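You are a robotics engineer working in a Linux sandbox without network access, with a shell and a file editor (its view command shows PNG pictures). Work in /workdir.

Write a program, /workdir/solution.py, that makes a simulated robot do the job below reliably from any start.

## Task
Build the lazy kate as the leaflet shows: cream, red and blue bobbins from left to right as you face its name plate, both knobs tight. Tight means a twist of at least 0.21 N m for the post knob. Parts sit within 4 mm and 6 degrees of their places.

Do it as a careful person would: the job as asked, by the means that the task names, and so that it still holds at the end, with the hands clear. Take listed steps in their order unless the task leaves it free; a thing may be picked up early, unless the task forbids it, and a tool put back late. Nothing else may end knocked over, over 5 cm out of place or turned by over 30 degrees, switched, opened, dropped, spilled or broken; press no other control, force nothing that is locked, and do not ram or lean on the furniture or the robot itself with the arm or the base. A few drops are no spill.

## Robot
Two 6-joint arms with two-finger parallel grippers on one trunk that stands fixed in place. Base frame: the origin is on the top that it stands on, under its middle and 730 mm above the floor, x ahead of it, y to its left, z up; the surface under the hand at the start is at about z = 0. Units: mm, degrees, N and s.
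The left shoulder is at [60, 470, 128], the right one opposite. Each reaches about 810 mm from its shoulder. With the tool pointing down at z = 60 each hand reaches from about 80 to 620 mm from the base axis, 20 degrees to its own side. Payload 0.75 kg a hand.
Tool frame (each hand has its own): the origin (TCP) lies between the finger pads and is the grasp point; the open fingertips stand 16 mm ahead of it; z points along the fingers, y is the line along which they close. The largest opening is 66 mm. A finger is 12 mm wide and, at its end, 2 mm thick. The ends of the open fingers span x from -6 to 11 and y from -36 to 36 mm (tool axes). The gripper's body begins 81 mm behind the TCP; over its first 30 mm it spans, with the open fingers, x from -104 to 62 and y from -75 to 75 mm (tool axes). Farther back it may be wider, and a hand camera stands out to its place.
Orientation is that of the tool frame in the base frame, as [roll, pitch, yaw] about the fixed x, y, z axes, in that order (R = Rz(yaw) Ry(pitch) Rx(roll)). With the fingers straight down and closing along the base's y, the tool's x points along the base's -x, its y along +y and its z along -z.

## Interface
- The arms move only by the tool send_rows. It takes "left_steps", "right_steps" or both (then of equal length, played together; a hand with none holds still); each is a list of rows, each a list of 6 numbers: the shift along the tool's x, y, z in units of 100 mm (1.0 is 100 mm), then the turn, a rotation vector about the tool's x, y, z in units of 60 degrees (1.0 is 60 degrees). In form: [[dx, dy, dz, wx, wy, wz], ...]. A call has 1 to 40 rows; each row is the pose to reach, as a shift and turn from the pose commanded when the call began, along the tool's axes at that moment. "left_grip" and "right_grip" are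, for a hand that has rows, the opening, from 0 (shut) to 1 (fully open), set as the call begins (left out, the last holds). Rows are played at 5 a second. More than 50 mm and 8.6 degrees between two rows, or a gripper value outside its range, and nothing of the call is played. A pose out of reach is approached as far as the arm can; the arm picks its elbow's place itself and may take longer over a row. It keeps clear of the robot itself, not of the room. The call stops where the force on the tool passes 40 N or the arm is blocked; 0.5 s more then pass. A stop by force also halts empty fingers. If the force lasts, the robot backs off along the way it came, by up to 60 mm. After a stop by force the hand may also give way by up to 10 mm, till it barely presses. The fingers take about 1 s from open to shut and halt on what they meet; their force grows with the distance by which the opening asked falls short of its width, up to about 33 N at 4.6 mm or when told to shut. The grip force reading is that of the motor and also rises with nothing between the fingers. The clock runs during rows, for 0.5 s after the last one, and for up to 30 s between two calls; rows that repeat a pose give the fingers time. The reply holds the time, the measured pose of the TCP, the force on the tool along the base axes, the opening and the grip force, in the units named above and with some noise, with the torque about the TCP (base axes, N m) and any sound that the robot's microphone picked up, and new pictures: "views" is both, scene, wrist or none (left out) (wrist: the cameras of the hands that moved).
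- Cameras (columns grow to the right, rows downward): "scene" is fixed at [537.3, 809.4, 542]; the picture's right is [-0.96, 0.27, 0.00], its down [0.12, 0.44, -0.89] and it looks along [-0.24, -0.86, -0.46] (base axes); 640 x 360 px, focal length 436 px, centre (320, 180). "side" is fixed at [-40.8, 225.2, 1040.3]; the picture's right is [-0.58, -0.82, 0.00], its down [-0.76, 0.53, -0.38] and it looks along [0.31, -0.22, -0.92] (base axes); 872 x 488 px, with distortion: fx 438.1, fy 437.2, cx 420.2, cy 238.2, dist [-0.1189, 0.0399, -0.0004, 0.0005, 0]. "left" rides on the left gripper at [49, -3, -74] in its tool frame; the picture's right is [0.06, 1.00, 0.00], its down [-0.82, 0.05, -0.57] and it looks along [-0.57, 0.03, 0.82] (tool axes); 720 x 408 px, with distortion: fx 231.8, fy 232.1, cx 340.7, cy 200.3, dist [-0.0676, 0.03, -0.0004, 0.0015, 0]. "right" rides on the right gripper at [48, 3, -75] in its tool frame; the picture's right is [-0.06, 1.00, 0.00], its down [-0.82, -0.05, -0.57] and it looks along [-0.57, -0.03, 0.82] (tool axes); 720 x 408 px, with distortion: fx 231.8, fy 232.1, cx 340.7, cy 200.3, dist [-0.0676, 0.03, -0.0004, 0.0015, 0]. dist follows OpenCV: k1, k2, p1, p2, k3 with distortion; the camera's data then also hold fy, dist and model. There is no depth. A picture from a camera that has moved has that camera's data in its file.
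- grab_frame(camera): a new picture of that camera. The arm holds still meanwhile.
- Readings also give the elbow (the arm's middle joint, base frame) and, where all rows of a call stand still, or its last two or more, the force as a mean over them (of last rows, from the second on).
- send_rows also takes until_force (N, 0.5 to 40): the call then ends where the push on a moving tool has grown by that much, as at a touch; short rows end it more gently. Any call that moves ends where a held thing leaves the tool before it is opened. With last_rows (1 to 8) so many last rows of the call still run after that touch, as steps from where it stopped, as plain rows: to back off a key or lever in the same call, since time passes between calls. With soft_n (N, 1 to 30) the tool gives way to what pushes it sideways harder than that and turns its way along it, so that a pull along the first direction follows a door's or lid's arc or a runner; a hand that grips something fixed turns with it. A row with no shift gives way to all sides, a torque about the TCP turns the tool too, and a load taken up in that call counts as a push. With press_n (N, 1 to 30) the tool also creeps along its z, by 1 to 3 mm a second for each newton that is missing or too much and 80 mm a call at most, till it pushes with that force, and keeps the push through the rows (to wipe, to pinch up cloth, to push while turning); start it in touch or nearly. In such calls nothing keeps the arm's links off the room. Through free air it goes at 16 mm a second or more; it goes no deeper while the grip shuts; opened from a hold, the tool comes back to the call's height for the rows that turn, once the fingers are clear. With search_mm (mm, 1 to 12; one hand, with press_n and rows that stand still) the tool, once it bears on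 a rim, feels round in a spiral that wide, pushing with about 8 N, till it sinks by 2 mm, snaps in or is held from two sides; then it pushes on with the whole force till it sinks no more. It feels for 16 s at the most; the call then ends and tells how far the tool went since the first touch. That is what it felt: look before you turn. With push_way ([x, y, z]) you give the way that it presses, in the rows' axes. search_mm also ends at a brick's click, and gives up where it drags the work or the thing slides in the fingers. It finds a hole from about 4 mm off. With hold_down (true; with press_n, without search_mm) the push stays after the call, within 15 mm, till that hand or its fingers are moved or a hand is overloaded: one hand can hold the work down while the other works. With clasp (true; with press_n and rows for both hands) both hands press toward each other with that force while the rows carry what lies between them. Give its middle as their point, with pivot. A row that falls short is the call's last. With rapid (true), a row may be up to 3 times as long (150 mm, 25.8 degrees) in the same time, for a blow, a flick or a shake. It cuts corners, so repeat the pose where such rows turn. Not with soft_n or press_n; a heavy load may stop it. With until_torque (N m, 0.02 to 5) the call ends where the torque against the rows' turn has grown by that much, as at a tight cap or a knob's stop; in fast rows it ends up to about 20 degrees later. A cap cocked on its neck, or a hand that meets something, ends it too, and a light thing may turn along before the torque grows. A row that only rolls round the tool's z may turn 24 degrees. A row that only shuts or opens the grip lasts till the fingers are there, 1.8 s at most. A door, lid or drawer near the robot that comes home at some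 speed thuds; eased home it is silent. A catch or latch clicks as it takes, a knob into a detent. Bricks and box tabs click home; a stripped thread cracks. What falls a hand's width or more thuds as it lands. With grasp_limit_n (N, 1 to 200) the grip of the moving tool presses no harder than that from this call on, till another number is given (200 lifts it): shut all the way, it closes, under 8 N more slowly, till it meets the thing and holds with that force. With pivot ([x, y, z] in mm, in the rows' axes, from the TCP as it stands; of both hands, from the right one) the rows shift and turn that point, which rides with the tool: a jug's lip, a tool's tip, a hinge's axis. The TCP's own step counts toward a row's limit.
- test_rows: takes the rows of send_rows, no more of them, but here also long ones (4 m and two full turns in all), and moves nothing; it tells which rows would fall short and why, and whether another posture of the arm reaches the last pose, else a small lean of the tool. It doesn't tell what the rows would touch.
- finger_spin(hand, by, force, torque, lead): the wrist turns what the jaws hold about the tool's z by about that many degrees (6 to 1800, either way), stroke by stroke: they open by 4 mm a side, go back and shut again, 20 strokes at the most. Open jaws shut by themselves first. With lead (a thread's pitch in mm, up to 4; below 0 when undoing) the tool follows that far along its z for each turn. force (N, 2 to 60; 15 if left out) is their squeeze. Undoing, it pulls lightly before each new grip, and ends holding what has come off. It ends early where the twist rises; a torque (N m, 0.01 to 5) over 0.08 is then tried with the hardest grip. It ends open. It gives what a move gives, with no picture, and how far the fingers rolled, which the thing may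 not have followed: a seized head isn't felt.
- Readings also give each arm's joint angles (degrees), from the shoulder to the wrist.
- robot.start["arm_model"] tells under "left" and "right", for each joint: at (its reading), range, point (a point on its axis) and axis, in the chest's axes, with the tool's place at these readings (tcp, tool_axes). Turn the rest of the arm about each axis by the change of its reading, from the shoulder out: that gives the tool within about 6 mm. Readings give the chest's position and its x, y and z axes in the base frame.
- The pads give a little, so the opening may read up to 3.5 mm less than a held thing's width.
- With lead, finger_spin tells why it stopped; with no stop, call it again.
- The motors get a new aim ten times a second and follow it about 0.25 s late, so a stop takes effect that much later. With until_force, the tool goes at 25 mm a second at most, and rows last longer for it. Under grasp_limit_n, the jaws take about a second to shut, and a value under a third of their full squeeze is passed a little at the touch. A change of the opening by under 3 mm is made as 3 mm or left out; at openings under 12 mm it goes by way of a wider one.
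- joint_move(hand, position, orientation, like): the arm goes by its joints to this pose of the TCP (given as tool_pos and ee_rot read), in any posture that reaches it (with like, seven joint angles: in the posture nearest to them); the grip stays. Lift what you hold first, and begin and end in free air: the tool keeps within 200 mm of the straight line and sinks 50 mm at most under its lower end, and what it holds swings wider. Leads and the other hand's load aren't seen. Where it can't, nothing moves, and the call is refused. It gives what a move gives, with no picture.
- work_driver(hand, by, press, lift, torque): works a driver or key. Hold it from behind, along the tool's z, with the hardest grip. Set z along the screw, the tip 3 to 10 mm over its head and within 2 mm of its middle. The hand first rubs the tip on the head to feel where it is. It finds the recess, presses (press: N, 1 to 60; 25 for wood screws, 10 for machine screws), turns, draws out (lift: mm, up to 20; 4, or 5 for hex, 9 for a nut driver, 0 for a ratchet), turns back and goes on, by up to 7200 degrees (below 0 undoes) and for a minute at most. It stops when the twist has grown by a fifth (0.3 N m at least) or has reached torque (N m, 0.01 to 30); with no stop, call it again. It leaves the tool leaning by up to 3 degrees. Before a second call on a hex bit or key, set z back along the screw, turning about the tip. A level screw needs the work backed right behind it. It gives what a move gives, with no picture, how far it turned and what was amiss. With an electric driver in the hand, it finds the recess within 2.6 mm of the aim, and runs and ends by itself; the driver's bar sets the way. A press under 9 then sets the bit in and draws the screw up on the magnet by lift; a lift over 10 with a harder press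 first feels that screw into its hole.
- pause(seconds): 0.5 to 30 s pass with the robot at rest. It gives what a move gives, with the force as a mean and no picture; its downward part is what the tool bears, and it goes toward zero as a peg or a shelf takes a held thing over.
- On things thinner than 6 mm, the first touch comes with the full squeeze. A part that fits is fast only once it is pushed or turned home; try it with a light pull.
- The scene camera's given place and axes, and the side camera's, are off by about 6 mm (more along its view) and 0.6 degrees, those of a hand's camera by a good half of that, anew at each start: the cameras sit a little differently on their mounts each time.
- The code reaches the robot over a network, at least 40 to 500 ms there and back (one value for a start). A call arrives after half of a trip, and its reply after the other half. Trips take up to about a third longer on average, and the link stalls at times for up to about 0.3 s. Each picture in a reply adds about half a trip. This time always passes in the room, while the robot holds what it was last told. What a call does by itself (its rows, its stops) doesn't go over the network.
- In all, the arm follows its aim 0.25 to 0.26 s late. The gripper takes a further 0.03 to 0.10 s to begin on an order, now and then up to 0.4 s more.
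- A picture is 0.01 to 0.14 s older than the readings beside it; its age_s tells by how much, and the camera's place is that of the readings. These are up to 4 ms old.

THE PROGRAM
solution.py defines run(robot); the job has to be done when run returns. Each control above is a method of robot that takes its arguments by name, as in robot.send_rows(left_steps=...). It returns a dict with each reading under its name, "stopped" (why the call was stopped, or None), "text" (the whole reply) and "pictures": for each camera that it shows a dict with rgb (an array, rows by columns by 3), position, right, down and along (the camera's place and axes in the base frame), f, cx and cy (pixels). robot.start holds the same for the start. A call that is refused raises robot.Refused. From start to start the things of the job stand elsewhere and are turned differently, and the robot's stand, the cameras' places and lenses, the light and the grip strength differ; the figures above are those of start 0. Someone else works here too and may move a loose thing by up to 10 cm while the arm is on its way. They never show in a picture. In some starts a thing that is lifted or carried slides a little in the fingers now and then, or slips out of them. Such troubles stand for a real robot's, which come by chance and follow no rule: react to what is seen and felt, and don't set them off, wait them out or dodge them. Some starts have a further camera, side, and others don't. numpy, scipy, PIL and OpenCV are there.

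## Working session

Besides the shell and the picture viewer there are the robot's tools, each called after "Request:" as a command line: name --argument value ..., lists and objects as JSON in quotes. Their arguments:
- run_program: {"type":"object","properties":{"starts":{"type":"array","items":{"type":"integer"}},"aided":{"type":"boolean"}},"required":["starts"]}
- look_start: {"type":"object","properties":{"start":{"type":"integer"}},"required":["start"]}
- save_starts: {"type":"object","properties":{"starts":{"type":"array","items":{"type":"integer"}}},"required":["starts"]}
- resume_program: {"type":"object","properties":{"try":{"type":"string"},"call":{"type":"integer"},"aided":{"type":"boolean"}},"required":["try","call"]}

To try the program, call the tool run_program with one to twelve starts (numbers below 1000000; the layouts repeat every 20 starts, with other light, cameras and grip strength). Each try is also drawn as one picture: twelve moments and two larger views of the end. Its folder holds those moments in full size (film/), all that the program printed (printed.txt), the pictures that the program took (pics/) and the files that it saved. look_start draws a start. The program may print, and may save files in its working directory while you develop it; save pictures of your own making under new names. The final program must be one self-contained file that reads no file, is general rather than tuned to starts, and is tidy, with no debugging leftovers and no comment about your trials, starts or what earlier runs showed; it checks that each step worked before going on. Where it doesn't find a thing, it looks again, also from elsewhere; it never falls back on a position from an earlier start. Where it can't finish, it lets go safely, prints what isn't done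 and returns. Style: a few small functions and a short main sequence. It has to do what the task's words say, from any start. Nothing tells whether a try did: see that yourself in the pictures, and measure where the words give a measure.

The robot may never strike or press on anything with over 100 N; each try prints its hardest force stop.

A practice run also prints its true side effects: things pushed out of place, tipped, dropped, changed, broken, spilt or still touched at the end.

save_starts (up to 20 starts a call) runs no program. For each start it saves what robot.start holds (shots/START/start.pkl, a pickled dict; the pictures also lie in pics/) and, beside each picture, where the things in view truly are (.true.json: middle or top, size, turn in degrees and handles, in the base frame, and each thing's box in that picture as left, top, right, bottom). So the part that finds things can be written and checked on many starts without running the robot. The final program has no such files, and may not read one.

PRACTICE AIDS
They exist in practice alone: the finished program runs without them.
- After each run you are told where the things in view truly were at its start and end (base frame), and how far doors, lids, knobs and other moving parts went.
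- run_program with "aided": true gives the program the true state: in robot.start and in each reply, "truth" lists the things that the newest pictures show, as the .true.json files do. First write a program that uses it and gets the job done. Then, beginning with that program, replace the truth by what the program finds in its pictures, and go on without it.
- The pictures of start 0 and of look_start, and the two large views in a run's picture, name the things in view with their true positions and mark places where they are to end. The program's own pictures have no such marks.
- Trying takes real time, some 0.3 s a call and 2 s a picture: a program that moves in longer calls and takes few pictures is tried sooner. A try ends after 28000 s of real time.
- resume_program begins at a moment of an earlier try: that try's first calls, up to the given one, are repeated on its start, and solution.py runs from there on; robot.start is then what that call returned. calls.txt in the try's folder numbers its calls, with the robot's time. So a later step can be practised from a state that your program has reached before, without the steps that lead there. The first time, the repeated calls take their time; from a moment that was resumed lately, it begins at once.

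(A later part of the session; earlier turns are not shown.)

Request:
run_program --starts '[106,103,104,117,118,114,116,100,112,102,105,108]'

```text
start 106: the program ran to its end; ended at 1430 s after 786 calls; force stops 0; side effects: none; picture: runs/020_start106/film.png
truly, at the start (base frame, mm): steel rod middle [395.0, -155.0, 86.0], turned -90.0 degrees; brake whorl middle [319.0, -359.0, 14.0], turned 139.0 degrees; cream yarn bobbin middle [328.0, 384.0, 55.0], turned -174.0 degrees; steel rod middle [395.0, -215.0, 86.0], turned -90.0 degrees; brake whorl middle [166.0, 10.0, 12.0], turned 83.0 degrees; red yarn bobbin middle [445.0, 319.0, 55.0], turned 80.0 degrees; steel rod middle [395.0, -275.0, 86.0], turned -90.0 degrees; brake whorl middle [454.0, -275.0, 14.0], turned -42.0 degrees; blue yarn bobbin middle [364.0, 486.0, 55.0], turned 0.0 degrees; post middle [225.0, 300.0, 91.0], turned -90.0 degrees; post middle [225.0, -160.0, 91.0], turned -90.0 degrees; top rail middle [506.0, -72.0, 14.0], turned -90.0 degrees; post knob middle [196.0, 358.0, 18.0], turned -143.0 degrees; post knob middle [346.0, -228.0, 18.0], turned -88.0 degrees; lazy kate base middle [305.0, 70.0, 26.0], turned -90.0 degrees; lazy kate kit board middle [335.0, 70.0, 19.0], turned -90.0 degrees
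truly, at the end (base frame, mm): steel rod middle [304.0, -2.0, 93.0], turned -74.0 degrees; brake whorl middle [304.0, -2.0, 47.0], turned -155.0 degrees; cream yarn bobbin middle [304.0, 142.0, 98.0], turned 146.0 degrees; steel rod middle [304.0, 70.0, 93.0], turned -73.0 degrees; brake whorl middle [304.0, 142.0, 47.0], turned 132.0 degrees; red yarn bobbin middle [304.0, 69.0, 98.0], turned 24.0 degrees; steel rod middle [304.0, 142.0, 93.0], turned -52.0 degrees; brake whorl middle [304.0, 70.0, 47.0], turned -170.0 degrees; blue yarn bobbin middle [303.0, -2.0, 98.0], turned -71.0 degrees; post middle [304.0, 202.0, 100.0], turned -91.0 degrees; post middle [303.0, -62.0, 100.0], turned -91.0 degrees; top rail middle [302.0, 71.0, 159.0], turned -90.0 degrees; post knob middle [302.0, 203.0, 175.0], turned -176.0 degrees; post knob middle [302.0, -62.0, 176.0], turned -89.0 degrees; lazy kate base middle [305.0, 70.0, 26.0], turned -90.0 degrees
The lazy kate is built, and both knobs are tight.

start 103: the program ran to its end; ended at 1230 s after 661 calls; force stops 0; side effects: none; picture: runs/020_start103/film.png
truly, at the start (base frame, mm): steel rod middle [395.0, -205.0, 86.0], turned -90.0 degrees; brake whorl middle [468.0, -359.0, 14.0], turned -42.0 degrees; cream yarn bobbin middle [290.0, 315.0, 55.0], turned -90.0 degrees; steel rod middle [395.0, -265.0, 86.0], turned -90.0 degrees; brake whorl middle [196.0, -60.0, 14.0], turned 63.0 degrees; red yarn bobbin middle [457.0, 241.0, 55.0], turned -86.0 degrees; steel rod middle [395.0, -325.0, 86.0], turned -90.0 degrees; brake whorl middle [276.0, -426.0, 12.0], turned 16.0 degrees; blue yarn bobbin middle [464.0, 391.0, 55.0], turned -171.0 degrees; post middle [225.0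, 250.0, 91.0], turned -90.0 degrees; post middle [225.0, -210.0, 91.0], turned -90.0 degrees; top rail middle [463.0, 29.0, 19.0], turned -112.0 degrees; post knob middle [245.0, 391.0, 18.0], turned -98.0 degrees; post knob middle [179.0, -235.0, 18.0], turned 39.0 degrees; lazy kate base middle [305.0, 20.0, 26.0], turned -90.0 degrees; lazy kate kit board middle [335.0, 20.0, 19.0], turned -90.0 degrees
truly, at the end (base frame, mm): steel rod middle [305.0, -52.0, 93.0], turned -70.0 degrees; brake whorl middle [305.0, -52.0, 47.0], turned 34.0 degrees; cream yarn bobbin middle [306.0, 91.0, 98.0], turned -118.0 degrees; steel rod middle [305.0, 20.0, 93.0], turned -74.0 degrees; brake whorl middle [305.0, 91.0, 47.0], turned 125.0 degrees; red yarn bobbin middle [305.0, 19.0, 98.0], turned -132.0 degrees; steel rod middle [305.0, 92.0, 93.0], turned -43.0 degrees; brake whorl middle [305.0, 20.0, 47.0], turned 106.0 degrees; blue yarn bobbin middle [305.0, -53.0, 98.0], turned 120.0 degrees; post middle [305.0, 152.0, 100.0], turned -93.0 degrees; post middle [305.0, -112.0, 101.0], turned -93.0 degrees; top rail middle [305.0, 20.0, 160.0], turned -90.0 degrees; post knob middle [305.0, 153.0, 175.0], turned -137.0 degrees; post knob middle [305.0, -112.0, 176.0], turned 23.0 degrees
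The lazy kate is built, and both knobs are tight.

start 104: the program ran to its end; ended at 1598 s after 755 calls; force stops 0; side effects: none; picture: runs/020_start104/film.png
truly, at the start (base frame, mm): steel rod middle [395.0, -205.0, 86.0], turned -90.0 degrees; brake whorl middle [181.0, 34.0, 14.0], turned -153.0 degrees; cream yarn bobbin middle [290.0, 315.0, 55.0], turned -90.0 degrees; steel rod middle [395.0, -265.0, 86.0], turned -90.0 degrees; brake whorl middle [195.0, -272.0, 14.0], turned -101.0 degrees; red yarn bobbin middle [331.0, 226.0, 55.0], turned -80.0 degrees; steel rod middle [395.0, -325.0, 86.0], turned -90.0 degrees; brake whorl middle [213.0, -112.0, 14.0], turned -103.0 degrees; blue yarn bobbin middle [416.0, 363.0, 55.0], turned 81.0 degrees; post middle [225.0, 250.0, 91.0], turned -90.0 degrees; post middle [225.0, -210.0, 91.0], turned -90.0 degrees; top rail middle [491.0, 249.0, 16.0], turned -89.0 degrees; post knob middle [201.0, 293.0, 18.0], turned 33.0 degrees; post knob middle [157.0, -330.0, 13.0], turned 78.0 degrees; lazy kate base middle [305.0, 20.0, 26.0], turned -90.0 degrees; lazy kate kit board middle [335.0, 20.0, 19.0], turned -90.0 degrees
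truly, at the end (base frame, mm): steel rod middle [305.0, -51.0, 93.0], turned -73.0 degrees; brake whorl middle [305.0, 92.0, 47.0], turned -172.0 degrees; cream yarn bobbin middle [306.0, 92.0, 98.0], turned -102.0 degrees; steel rod middle [305.0, 20.0, 93.0], turned -49.0 degrees; brake whorl middle [305.0, -51.0, 47.0], turned -125.0 degrees; red yarn bobbin middle [305.0, 20.0, 98.0], turned -109.0 degrees; steel rod middle [305.0, 92.0, 93.0], turned -45.0 degrees; brake whorl middle [305.0, 21.0, 47.0], turned -107.0 degrees; blue yarn bobbin middle [305.0, -52.0, 98.0], turned -11.0 degrees; post middle [304.0, 152.0, 100.0], turned -92.0 degrees; post middle [304.0, -111.0, 100.0], turned -91.0 degrees; top rail middle [304.0, 21.0, 159.0], turned -90.0 degrees; post knob middle [303.0, 152.0, 175.0], turned 8.0 degrees; post knob middle [303.0, -111.0, 175.0], turned 12.0 degrees
The lazy kate is built, and both knobs are tight.

start 117: the program ran to its end; ended at 1236 s after 575 calls; force stops 0; side effects: none; picture: runs/020_start117/film.png
truly, at the start (base frame, mm): steel rod middle [395.0, -205.0, 86.0], turned -90.0 degrees; brake whorl middle [450.0, -260.0, 14.0], turned -131.0 degrees; cream yarn bobbin middle [230.0, 316.0, 55.0], turned 116.0 degrees; steel rod middle [395.0, -265.0, 86.0], turned -90.0 degrees; brake whorl middle [454.0, -345.0, 14.0], turned -9.0 degrees; red yarn bobbin middle [403.0, 235.0, 55.0], turned -15.0 degrees; steel rod middle [395.0, -325.0, 86.0], turned -90.0 degrees; brake whorl middle [209.0, -119.0, 14.0], turned -3.0 degrees; blue yarn bobbin middle [421.0, 349.0, 55.0], turned 164.0 degrees; post middle [225.0, 250.0, 91.0], turned -90.0 degrees; post middle [225.0, -210.0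, 91.0], turned -90.0 degrees; top rail middle [486.0, 115.0, 16.0], turned 89.0 degrees; post knob middle [152.0, 299.0, 9.0], turned 145.0 degrees; post knob middle [343.0, -284.0, 18.0], turned -115.0 degrees; lazy kate base middle [305.0, 20.0, 26.0], turned -90.0 degrees; lazy kate kit board middle [335.0, 20.0, 19.0], turned -90.0 degrees
truly, at the end (base frame, mm): steel rod middle [305.0, -52.0, 93.0], turned -75.0 degrees; brake whorl middle [305.0, 19.0, 47.0], turned -88.0 degrees; cream yarn bobbin middle [305.0, 91.0, 98.0], turned 167.0 degrees; steel rod middle [305.0, 19.0, 93.0], turned -71.0 degrees; red yarn bobbin middle [306.0, 19.0, 98.0], turned -66.0 degrees; steel rod middle [305.0, 92.0, 93.0], turned -40.0 degrees; brake whorl middle [306.0, 91.0, 47.0], turned 15.0 degrees; blue yarn bobbin middle [306.0, -52.0, 98.0], turned 156.0 degrees; post middle [331.0, 239.0, 33.0], turned 73.0 degrees; post middle [305.0, -112.0, 100.0], turned -90.0 degrees; top rail middle [305.0, 20.0, 155.0], turned -89.0 degrees; post knob middle [152.0, 299.0, 9.0], turned 145.0 degrees; post knob middle [343.0, -284.0, 18.0], turned -115.0 degrees
Stopped: a rail is nowhere to be seen. Not fitted: rail, knob, knob.

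start 118: the program ran to its end; ended at 1870 s after 912 calls; force stops 0; side effects: none; picture: runs/020_start118/film.png
truly, at the start (base frame, mm): steel rod middle [395.0, -205.0, 86.0], turned -90.0 degrees; brake whorl middle [466.0, -216.0, 14.0], turned -141.0 degrees; cream yarn bobbin middle [257.0, 363.0, 55.0], turned -140.0 degrees; steel rod middle [395.0, -265.0, 86.0], turned -90.0 degrees; brake whorl middle [164.0, 19.0, 12.0], turned 5.0 degrees; red yarn bobbin middle [439.0, 293.0, 55.0], turned 81.0 degrees; steel rod middle [395.0, -325.0, 86.0], turned -90.0 degrees; brake whorl middle [362.0, -426.0, 12.0], turned -3.0 degrees; blue yarn bobbin middle [401.0, 400.0, 55.0], turned -32.0 degrees; post middle [225.0, 250.0, 91.0], turned -90.0 degrees; post middle [225.0, -210.0, 91.0], turned -90.0 degrees; top rail middle [430.0, 20.0, 22.0], turned -90.0 degrees; post knob middle [155.0, 344.0, 9.0], turned -85.0 degrees; post knob middle [197.0, -85.0, 18.0], turned -32.0 degrees; lazy kate base middle [305.0, 20.0, 26.0], turned -90.0 degrees; lazy kate kit board middle [335.0, 20.0, 19.0], turned -90.0 degrees
truly, at the end (base frame, mm): steel rod middle [305.0, -52.0, 93.0], turned -59.0 degrees; brake whorl middle [304.0, -52.0, 47.0], turned -83.0 degrees; cream yarn bobbin middle [306.0, 91.0, 98.0], turned -159.0 degrees; steel rod middle [305.0, 20.0, 93.0], turned -56.0 degrees; brake whorl middle [305.0, 92.0, 47.0], turned 52.0 degrees; red yarn bobbin middle [305.0, 20.0, 98.0], turned 34.0 degrees; steel rod middle [305.0, 92.0, 93.0], turned -45.0 degrees; brake whorl middle [305.0, 20.0, 47.0], turned 67.0 degrees; blue yarn bobbin middle [304.0, -52.0, 98.0], turned -48.0 degrees; post middle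 [305.0, 152.0, 100.0], turned -91.0 degrees; post middle [305.0, -112.0, 100.0], turned -91.0 degrees; top rail middle [306.0, 20.0, 159.0], turned -90.0 degrees; post knob middle [305.0, 152.0, 175.0], turned -146.0 degrees; post knob middle [306.0, -111.0, 175.0], turned -75.0 degrees
Stopped: a knob is nowhere to be seen. Not fitted: knob.

start 114: the program ran to its end; ended at 1631 s after 712 calls; force stops 0; side effects: none; picture: runs/020_start114/film.png
truly, at the start (base frame, mm): steel rod middle [395.0, -205.0, 86.0], turned -90.0 degrees; brake whorl middle [341.0, -276.0, 14.0], turned 77.0 degrees; cream yarn bobbin middle [290.0, 315.0, 55.0], turned -90.0 degrees; steel rod middle [395.0, -265.0, 86.0], turned -90.0 degrees; brake whorl middle [491.0, -51.0, 14.0], turned -84.0 degrees; red yarn bobbin middle [405.0, 232.0, 55.0], turned -141.0 degrees; steel rod middle [395.0, -325.0, 86.0], turned -90.0 degrees; brake whorl middle [200.0, -77.0, 14.0], turned -136.0 degrees; blue yarn bobbin middle [404.0, 426.0, 55.0], turned -54.0 degrees; post middle [225.0, 250.0, 91.0], turned -90.0 degrees; post middle [225.0, -210.0, 91.0], turned -90.0 degrees; top rail middle [419.0, 7.0, 22.0], turned -100.0 degrees; post knob middle [261.0, 384.0, 18.0], turned 43.0 degrees; post knob middle [160.0, -307.0, 11.0], turned -1.0 degrees; lazy kate base middle [305.0, 20.0, 26.0], turned -90.0 degrees; lazy kate kit board middle [335.0, 20.0, 19.0], turned -90.0 degrees
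truly, at the end (base frame, mm): steel rod middle [305.0, -52.0, 93.0], turned -75.0 degrees; brake whorl middle [304.0, -51.0, 47.0], turned 111.0 degrees; cream yarn bobbin middle [304.0, 91.0, 98.0], turned -117.0 degrees; steel rod middle [305.0, 20.0, 93.0], turned -64.0 degrees; brake whorl middle [305.0, 21.0, 47.0], turned -66.0 degrees; red yarn bobbin middle [304.0, 20.0, 98.0], turned 180.0 degrees; steel rod middle [305.0, 92.0, 93.0], turned -75.0 degrees; brake whorl middle [305.0, 92.0, 47.0], turned -117.0 degrees; blue yarn bobbin middle [304.0, -52.0, 98.0], turned -143.0 degrees; post middle [304.0, 153.0, 100.0], turned -92.0 degrees; post middle [304.0, -112.0, 101.0], turned -92.0 degrees; top rail middle [304.0, 21.0, 160.0], turned -90.0 degrees; post knob middle [304.0, 153.0, 175.0], turned -16.0 degrees; post knob middle [303.0, -111.0, 177.0], turned -44.0 degrees
The lazy kate is built, and both knobs are tight.

start 116: the program ran to its end; ended at 265 s after 110 calls; force stops 0; side effects: none; picture: runs/020_start116/film.png
truly, at the start (base frame, mm): steel rod middle [395.0, -155.0, 86.0], turned -90.0 degrees; brake whorl middle [216.0, 132.0, 14.0], turned -10.0 degrees; cream yarn bobbin middle [259.0, 392.0, 55.0], turned -118.0 degrees; steel rod middle [395.0, -215.0, 86.0], turned -90.0 degrees; brake whorl middle [488.0, -177.0, 14.0], turned 57.0 degrees; red yarn bobbin middle [395.0, 310.0, 55.0], turned -19.0 degrees; steel rod middle [395.0, -275.0, 86.0], turned -90.0 degrees; brake whorl middle [329.0, -386.0, 10.0], turned 77.0 degrees; blue yarn bobbin middle [384.0, 500.0, 55.0], turned -164.0 degrees; post middle [225.0, 300.0, 91.0], turned -90.0 degrees; post middle [225.0, -160.0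, 91.0], turned -90.0 degrees; top rail middle [430.0, 70.0, 22.0], turned -90.0 degrees; post knob middle [171.0, 351.0, 18.0], turned 100.0 degrees; post knob middle [248.0, -281.0, 18.0], turned 87.0 degrees; lazy kate base middle [305.0, 70.0, 26.0], turned -90.0 degrees; lazy kate kit board middle [335.0, 70.0, 19.0], turned -90.0 degrees
truly, at the end (base frame, mm): steel rod middle [395.0, -155.0, 86.0], turned -90.0 degrees; brake whorl middle [216.0, 132.0, 14.0], turned -10.0 degrees; cream yarn bobbin middle [259.0, 392.0, 55.0], turned -118.0 degrees; steel rod middle [395.0, -215.0, 86.0], turned -90.0 degrees; brake whorl middle [488.0, -177.0, 14.0], turned 57.0 degrees; red yarn bobbin middle [395.0, 310.0, 55.0], turned -19.0 degrees; steel rod middle [395.0, -275.0, 86.0], turned -90.0 degrees; brake whorl middle [329.0, -386.0, 10.0], turned 77.0 degrees; blue yarn bobbin middle [384.0, 500.0, 55.0], turned -164.0 degrees; post middle [225.0, 300.0, 91.0], turned -90.0 degrees; post middle [225.0, -160.0, 91.0], turned -90.0 degrees; top rail middle [430.0, 70.0, 22.0], turned -90.0 degrees; post knob middle [171.0, 351.0, 18.0], turned 100.0 degrees; post knob middle [248.0, -281.0, 18.0], turned 87.0 degrees; lazy kate base middle [305.0, 70.0, 26.0], turned -90.0 degrees
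Stopped: a blue bobbin is nowhere to be seen. Not fitted: rod, rod, rod, whorl, whorl, whorl, cream bobbin, red bobbin, blue bobbin, post, post, rail, knob, knob.

start 100: the program ran to its end; ended at 1222 s after 630 calls; force stops 0; side effects: none; picture: runs/020_start100/film.png
truly, at the start (base frame, mm): steel rod middle [395.0, -205.0, 86.0], turned -90.0 degrees; brake whorl middle [162.0, 99.0, 11.0], turned -91.0 degrees; cream yarn bobbin middle [290.0, 315.0, 55.0], turned -90.0 degrees; steel rod middle [395.0, -265.0, 86.0], turned -90.0 degrees; brake whorl middle [248.0, -277.0, 14.0], turned 130.0 degrees; red yarn bobbin middle [349.0, 236.0, 55.0], turned -9.0 degrees; steel rod middle [395.0, -325.0, 86.0], turned -90.0 degrees; brake whorl middle [328.0, -267.0, 14.0], turned 55.0 degrees; blue yarn bobbin middle [449.0, 351.0, 55.0], turned 61.0 degrees; post middle [225.0, 250.0, 91.0], turned -90.0 degrees; post middle [225.0, -210.0, 91.0], turned -90.0 degrees; top rail middle [455.0, -220.0, 16.0], turned -94.0 degrees; post knob middle [222.0, 297.0, 18.0], turned -78.0 degrees; post knob middle [310.0, -174.0, 18.0], turned -113.0 degrees; lazy kate base middle [305.0, 20.0, 26.0], turned -90.0 degrees; lazy kate kit board middle [335.0, 20.0, 19.0], turned -90.0 degrees
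truly, at the end (base frame, mm): steel rod middle [305.0, -52.0, 93.0], turned -62.0 degrees; cream yarn bobbin middle [305.0, 92.0, 98.0], turned -112.0 degrees; steel rod middle [305.0, 20.0, 93.0], turned -73.0 degrees; red yarn bobbin middle [305.0, 20.0, 98.0], turned -63.0 degrees; steel rod middle [305.0, 92.0, 93.0], turned -48.0 degrees; brake whorl middle [305.0, -52.0, 47.0], turned 50.0 degrees; blue yarn bobbin middle [305.0, -52.0, 98.0], turned -37.0 degrees; post middle [305.0, 152.0, 100.0], turned -92.0 degrees; post middle [305.0, -112.0, 100.0], turned -93.0 degrees; top rail middle [306.0, 21.0, 159.0], turned -90.0 degrees; post knob middle [305.0, 152.0, 175.0], turned -91.0 degrees; post knob middle [305.0, -112.0, 175.0], turned -138.0 degrees
The lazy kate is built, and both knobs are tight.

start 112: the program ran to its end; ended at 425 s after 161 calls; force stops 0; side effects: none; picture: runs/020_start112/film.png
truly, at the start (base frame, mm): steel rod middle [395.0, -305.0, 86.0], turned -90.0 degrees; brake whorl middle [396.0, -260.0, 14.0], turned -71.0 degrees; cream yarn bobbin middle [231.0, 269.0, 55.0], turned -19.0 degrees; steel rod middle [395.0, -365.0, 86.0], turned -90.0 degrees; brake whorl middle [344.0, -325.0, 14.0], turned 41.0 degrees; red yarn bobbin middle [419.0, 198.0, 55.0], turned -148.0 degrees; steel rod middle [395.0, -425.0, 86.0], turned -90.0 degrees; brake whorl middle [271.0, -524.0, 13.0], turned -145.0 degrees; blue yarn bobbin middle [348.0, 306.0, 55.0], turned 95.0 degrees; post middle [225.0, 150.0, 91.0], turned -90.0 degrees; post middle [225.0, -310.0, 91.0], turned -90.0 degrees; top rail middle [467.0, -222.0, 16.0], turned 82.0 degrees; post knob middle [157.0, 325.0, 11.0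], turned 4.0 degrees; post knob middle [249.0, -353.0, 18.0], turned -157.0 degrees; lazy kate base middle [305.0, -80.0, 26.0], turned -90.0 degrees; lazy kate kit board middle [335.0, -80.0, 19.0], turned -90.0 degrees
truly, at the end (base frame, mm): steel rod middle [395.0, -305.0, 86.0], turned -90.0 degrees; brake whorl middle [396.0, -260.0, 14.0], turned -71.0 degrees; cream yarn bobbin middle [231.0, 269.0, 55.0], turned -19.0 degrees; steel rod middle [395.0, -365.0, 86.0], turned -90.0 degrees; brake whorl middle [344.0, -325.0, 14.0], turned 41.0 degrees; red yarn bobbin middle [419.0, 198.0, 55.0], turned -148.0 degrees; steel rod middle [395.0, -425.0, 86.0], turned -90.0 degrees; brake whorl middle [271.0, -524.0, 13.0], turned -145.0 degrees; blue yarn bobbin middle [348.0, 306.0, 55.0], turned 95.0 degrees; post middle [225.0, 150.0, 91.0], turned -90.0 degrees; post middle [225.0, -310.0, 91.0], turned -90.0 degrees; top rail middle [467.0, -222.0, 16.0], turned 82.0 degrees; post knob middle [157.0, 325.0, 11.0], turned 4.0 degrees; post knob middle [249.0, -353.0, 18.0], turned -157.0 degrees; lazy kate base middle [305.0, -80.0, 26.0], turned -90.0 degrees; lazy kate kit board middle [335.0, -80.0, 19.0], turned -90.0 degrees
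Stopped: a knob is nowhere to be seen. Not fitted: rod, rod, rod, whorl, whorl, whorl, cream bobbin, red bobbin, blue bobbin, post, post, rail, knob, knob.

start 102: the program ran to its end; ended at 1078 s after 420 calls; force stops 0; side effects: none; picture: runs/020_start102/film.png
truly, at the start (base frame, mm): steel rod middle [395.0, -205.0, 86.0], turned -90.0 degrees; brake whorl middle [440.0, -261.0, 14.0], turned 174.0 degrees; cream yarn bobbin middle [290.0, 315.0, 55.0], turned -90.0 degrees; steel rod middle [395.0, -265.0, 86.0], turned -90.0 degrees; brake whorl middle [422.0, -389.0, 14.0], turned 65.0 degrees; red yarn bobbin middle [385.0, 298.0, 55.0], turned 46.0 degrees; steel rod middle [395.0, -325.0, 86.0], turned -90.0 degrees; brake whorl middle [263.0, -372.0, 14.0], turned 65.0 degrees; blue yarn bobbin middle [440.0, 405.0, 55.0], turned 83.0 degrees; post middle [225.0, 250.0, 91.0], turned -90.0 degrees; post middle [225.0, -210.0, 91.0], turned -90.0 degrees; top rail middle [430.0, 20.0, 22.0], turned -90.0 degrees; post knob middle [223.0, 398.0, 18.0], turned -114.0 degrees; post knob middle [332.0, -332.0, 18.0], turned 165.0 degrees; lazy kate base middle [305.0, 20.0, 26.0], turned -90.0 degrees; lazy kate kit board middle [335.0, 20.0, 19.0], turned -90.0 degrees
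truly, at the end (base frame, mm): steel rod middle [305.0, 20.0, 93.0], turned -72.0 degrees; brake whorl middle [440.0, -261.0, 14.0], turned 174.0 degrees; cream yarn bobbin middle [290.0, 315.0, 55.0], turned -90.0 degrees; steel rod middle [367.0, -94.0, 13.0], turned -3.0 degrees; brake whorl middle [422.0, -389.0, 14.0], turned 65.0 degrees; red yarn bobbin middle [385.0, 298.0, 55.0], turned 46.0 degrees; steel rod middle [305.0, 92.0, 93.0], turned -32.0 degrees; brake whorl middle [263.0, -372.0, 14.0], turned 65.0 degrees; blue yarn bobbin middle [440.0, 405.0, 55.0], turned 83.0 degrees; post middle [225.0, 250.0, 91.0], turned -90.0 degrees; post middle [225.0, -210.0, 91.0], turned -90.0 degrees; top rail middle [430.0, 20.0, 22.0], turned -90.0 degrees; post knob middle [223.0, 398.0, 18.0], turned -114.0 degrees; post knob middle [332.0, -332.0, 18.0], turned 165.0 degrees
Stopped: the rod could not be fitted. Not fitted: rod, whorl, whorl, whorl, cream bobbin, red bobbin, blue bobbin, post, post, rail, knob, knob.

start 105: the program ran to its end; ended at 1260 s after 601 calls; force stops 0; side effects: none; picture: runs/020_start105/film.png
truly, at the start (base frame, mm): steel rod middle [395.0, -155.0, 86.0], turned -90.0 degrees; brake whorl middle [180.0, -224.0, 14.0], turned 110.0 degrees; cream yarn bobbin middle [290.0, 365.0, 55.0], turned -90.0 degrees; steel rod middle [395.0, -215.0, 86.0], turned -90.0 degrees; brake whorl middle [191.0, -49.0, 14.0], turned -45.0 degrees; red yarn bobbin middle [366.0, 278.0, 55.0], turned -116.0 degrees; steel rod middle [395.0, -275.0, 86.0], turned -90.0 degrees; brake whorl middle [103.0, -129.0, 5.0], turned 144.0 degrees; blue yarn bobbin middle [391.0, 383.0, 55.0], turned 61.0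 degrees; post middle [225.0, 300.0, 91.0], turned -90.0 degrees; post middle [225.0, -160.0, 91.0], turned -90.0 degrees; top rail middle [430.0, 70.0, 22.0], turned -90.0 degrees; post knob middle [262.0, 424.0, 18.0], turned 0.0 degrees; post knob middle [299.0, -236.0, 18.0], turned -19.0 degrees; lazy kate base middle [305.0, 70.0, 26.0], turned -90.0 degrees; lazy kate kit board middle [335.0, 70.0, 19.0], turned -90.0 degrees
truly, at the end (base frame, mm): steel rod middle [305.0, -2.0, 93.0], turned -74.0 degrees; brake whorl middle [305.0, -2.0, 47.0], turned 168.0 degrees; cream yarn bobbin middle [306.0, 141.0, 98.0], turned -118.0 degrees; steel rod middle [306.0, 69.0, 93.0], turned -62.0 degrees; brake whorl middle [305.0, 69.0, 47.0], turned -49.0 degrees; red yarn bobbin middle [306.0, 69.0, 98.0], turned -160.0 degrees; steel rod middle [306.0, 141.0, 93.0], turned -65.0 degrees; brake whorl middle [305.0, 142.0, 47.0], turned 177.0 degrees; blue yarn bobbin middle [305.0, -2.0, 98.0], turned 2.0 degrees; post middle [304.0, 289.0, 33.0], turned 91.0 degrees; post middle [305.0, -62.0, 100.0], turned -90.0 degrees; top rail middle [305.0, 70.0, 155.0], turned -90.0 degrees; post knob middle [262.0, 424.0, 18.0], turned 0.0 degrees; post knob middle [299.0, -236.0, 18.0], turned -19.0 degrees; lazy kate base middle [305.0, 70.0, 26.0], turned -90.0 degrees
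Stopped: a rail is nowhere to be seen. Not fitted: rail, knob, knob.

start 108: the program ran to its end; ended at 1494 s after 669 calls; force stops 0; side effects: none; picture: runs/020_start108/film.png
truly, at the start (base frame, mm): steel rod middle [395.0, -205.0, 86.0], turned -90.0 degrees; brake whorl middle [175.0, -183.0, 14.0], turned -59.0 degrees; cream yarn bobbin middle [320.0, 275.0, 55.0], turned -18.0 degrees; steel rod middle [395.0, -265.0, 86.0], turned -90.0 degrees; brake whorl middle [312.0, -177.0, 14.0], turned -58.0 degrees; red yarn bobbin middle [404.0, 240.0, 55.0], turned -107.0 degrees; steel rod middle [395.0, -325.0, 86.0], turned -90.0 degrees; brake whorl middle [399.0, -388.0, 14.0], turned 125.0 degrees; blue yarn bobbin middle [425.0, 362.0, 55.0], turned -132.0 degrees; post middle [225.0, 250.0, 91.0], turned -90.0 degrees; post middle [225.0, -210.0, 91.0], turned -90.0 degrees; top rail middle [409.0, 23.0, 20.0], turned 93.0 degrees; post knob middle [202.0, 355.0, 18.0], turned -54.0 degrees; post knob middle [321.0, -406.0, 18.0], turned 59.0 degrees; lazy kate base middle [305.0, 20.0, 26.0], turned -90.0 degrees; lazy kate kit board middle [335.0, 20.0, 19.0], turned -90.0 degrees
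truly, at the end (base frame, mm): steel rod middle [305.0, -52.0, 93.0], turned -75.0 degrees; brake whorl middle [305.0, 92.0, 47.0], turned -118.0 degrees; cream yarn bobbin middle [305.0, 91.0, 98.0], turned -14.0 degrees; steel rod middle [305.0, 20.0, 93.0], turned -49.0 degrees; brake whorl middle [305.0, -52.0, 47.0], turned -151.0 degrees; red yarn bobbin middle [305.0, 19.0, 98.0], turned -163.0 degrees; steel rod middle [305.0, 92.0, 93.0], turned -46.0 degrees; brake whorl middle [305.0, 20.0, 47.0], turned 73.0 degrees; blue yarn bobbin middle [305.0, -53.0, 98.0], turned -165.0 degrees; post middle [305.0, 152.0, 100.0], turned -92.0 degrees; post middle [305.0, -112.0, 100.0], turned -92.0 degrees; top rail middle [306.0, 20.0, 159.0], turned 90.0 degrees; post knob middle [306.0, 152.0, 175.0], turned -94.0 degrees; post knob middle [306.0, -111.0, 175.0], turned 88.0 degrees
The lazy kate is built, and both knobs are tight.
```

```bash
cd /workdir/dev; python3 sm.py 020 2>&1 | cut -c1-220 | head -150
```

```text
100 | 420 knob:moved; 520 knob:restage | tighten x2
102 | 91 rod:slip; 135 rod:look_again; 147 rod:closer0.28; 147 rod:closer0.00; 152 rod:look_again; 161 rod:closer0.00; 197 rod:look_again; 205 rod:look_again; 217 rod:look_again; 224 rod:look_again; 238 rod:look_again; 2
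103 | 472 knob:conf0.56 | tighten x2
104 | 601 knob:restage; 615 knob:restage | tighten x3
105 | 559 rail:closer0.00; 565 rail:closer0.26; 601 rail:closer0.00; 601 rail:a rail is nowhere to be seen | tighten x0
106 | 60 rail:restage | tighten x3
108 | 245 whorl:nogrip; 472 knob:slip | tighten x2
112 | 50 knob:closer0.19; 55 knob:closer0.22; 61 knob:closer0.30; 103 knob:closer0.19; 108 knob:closer0.17; 113 knob:closer0.28; 154 knob:closer0.36; 161 knob:closer0.21; 161 :a knob is nowhere to be seen | tighten x0
114 | 490 knob:moved; 591 knob:restage | tighten x2
116 | 110 :a blue bobbin is nowhere to be seen | tighten x0
117 | 46 rail:draw_nearer; 62 rail:restage; 329 blue:moved; 533 rail:closer0.00; 569 rail:closer0.00; 575 rail:closer0.40; 575 rail:a rail is nowhere to be seen | tighten x0
118 | 453 knob:conf0.49; 453 knob:moved; 462 knob:restage; 572 knob:restage; 594 knob:restage; 596 knob:conf0.55; 604 knob:meas0.41; 611 knob:restage; 634 knob:conf0.55; 815 knob:a knob does not come tight; 823 knob:seat
```

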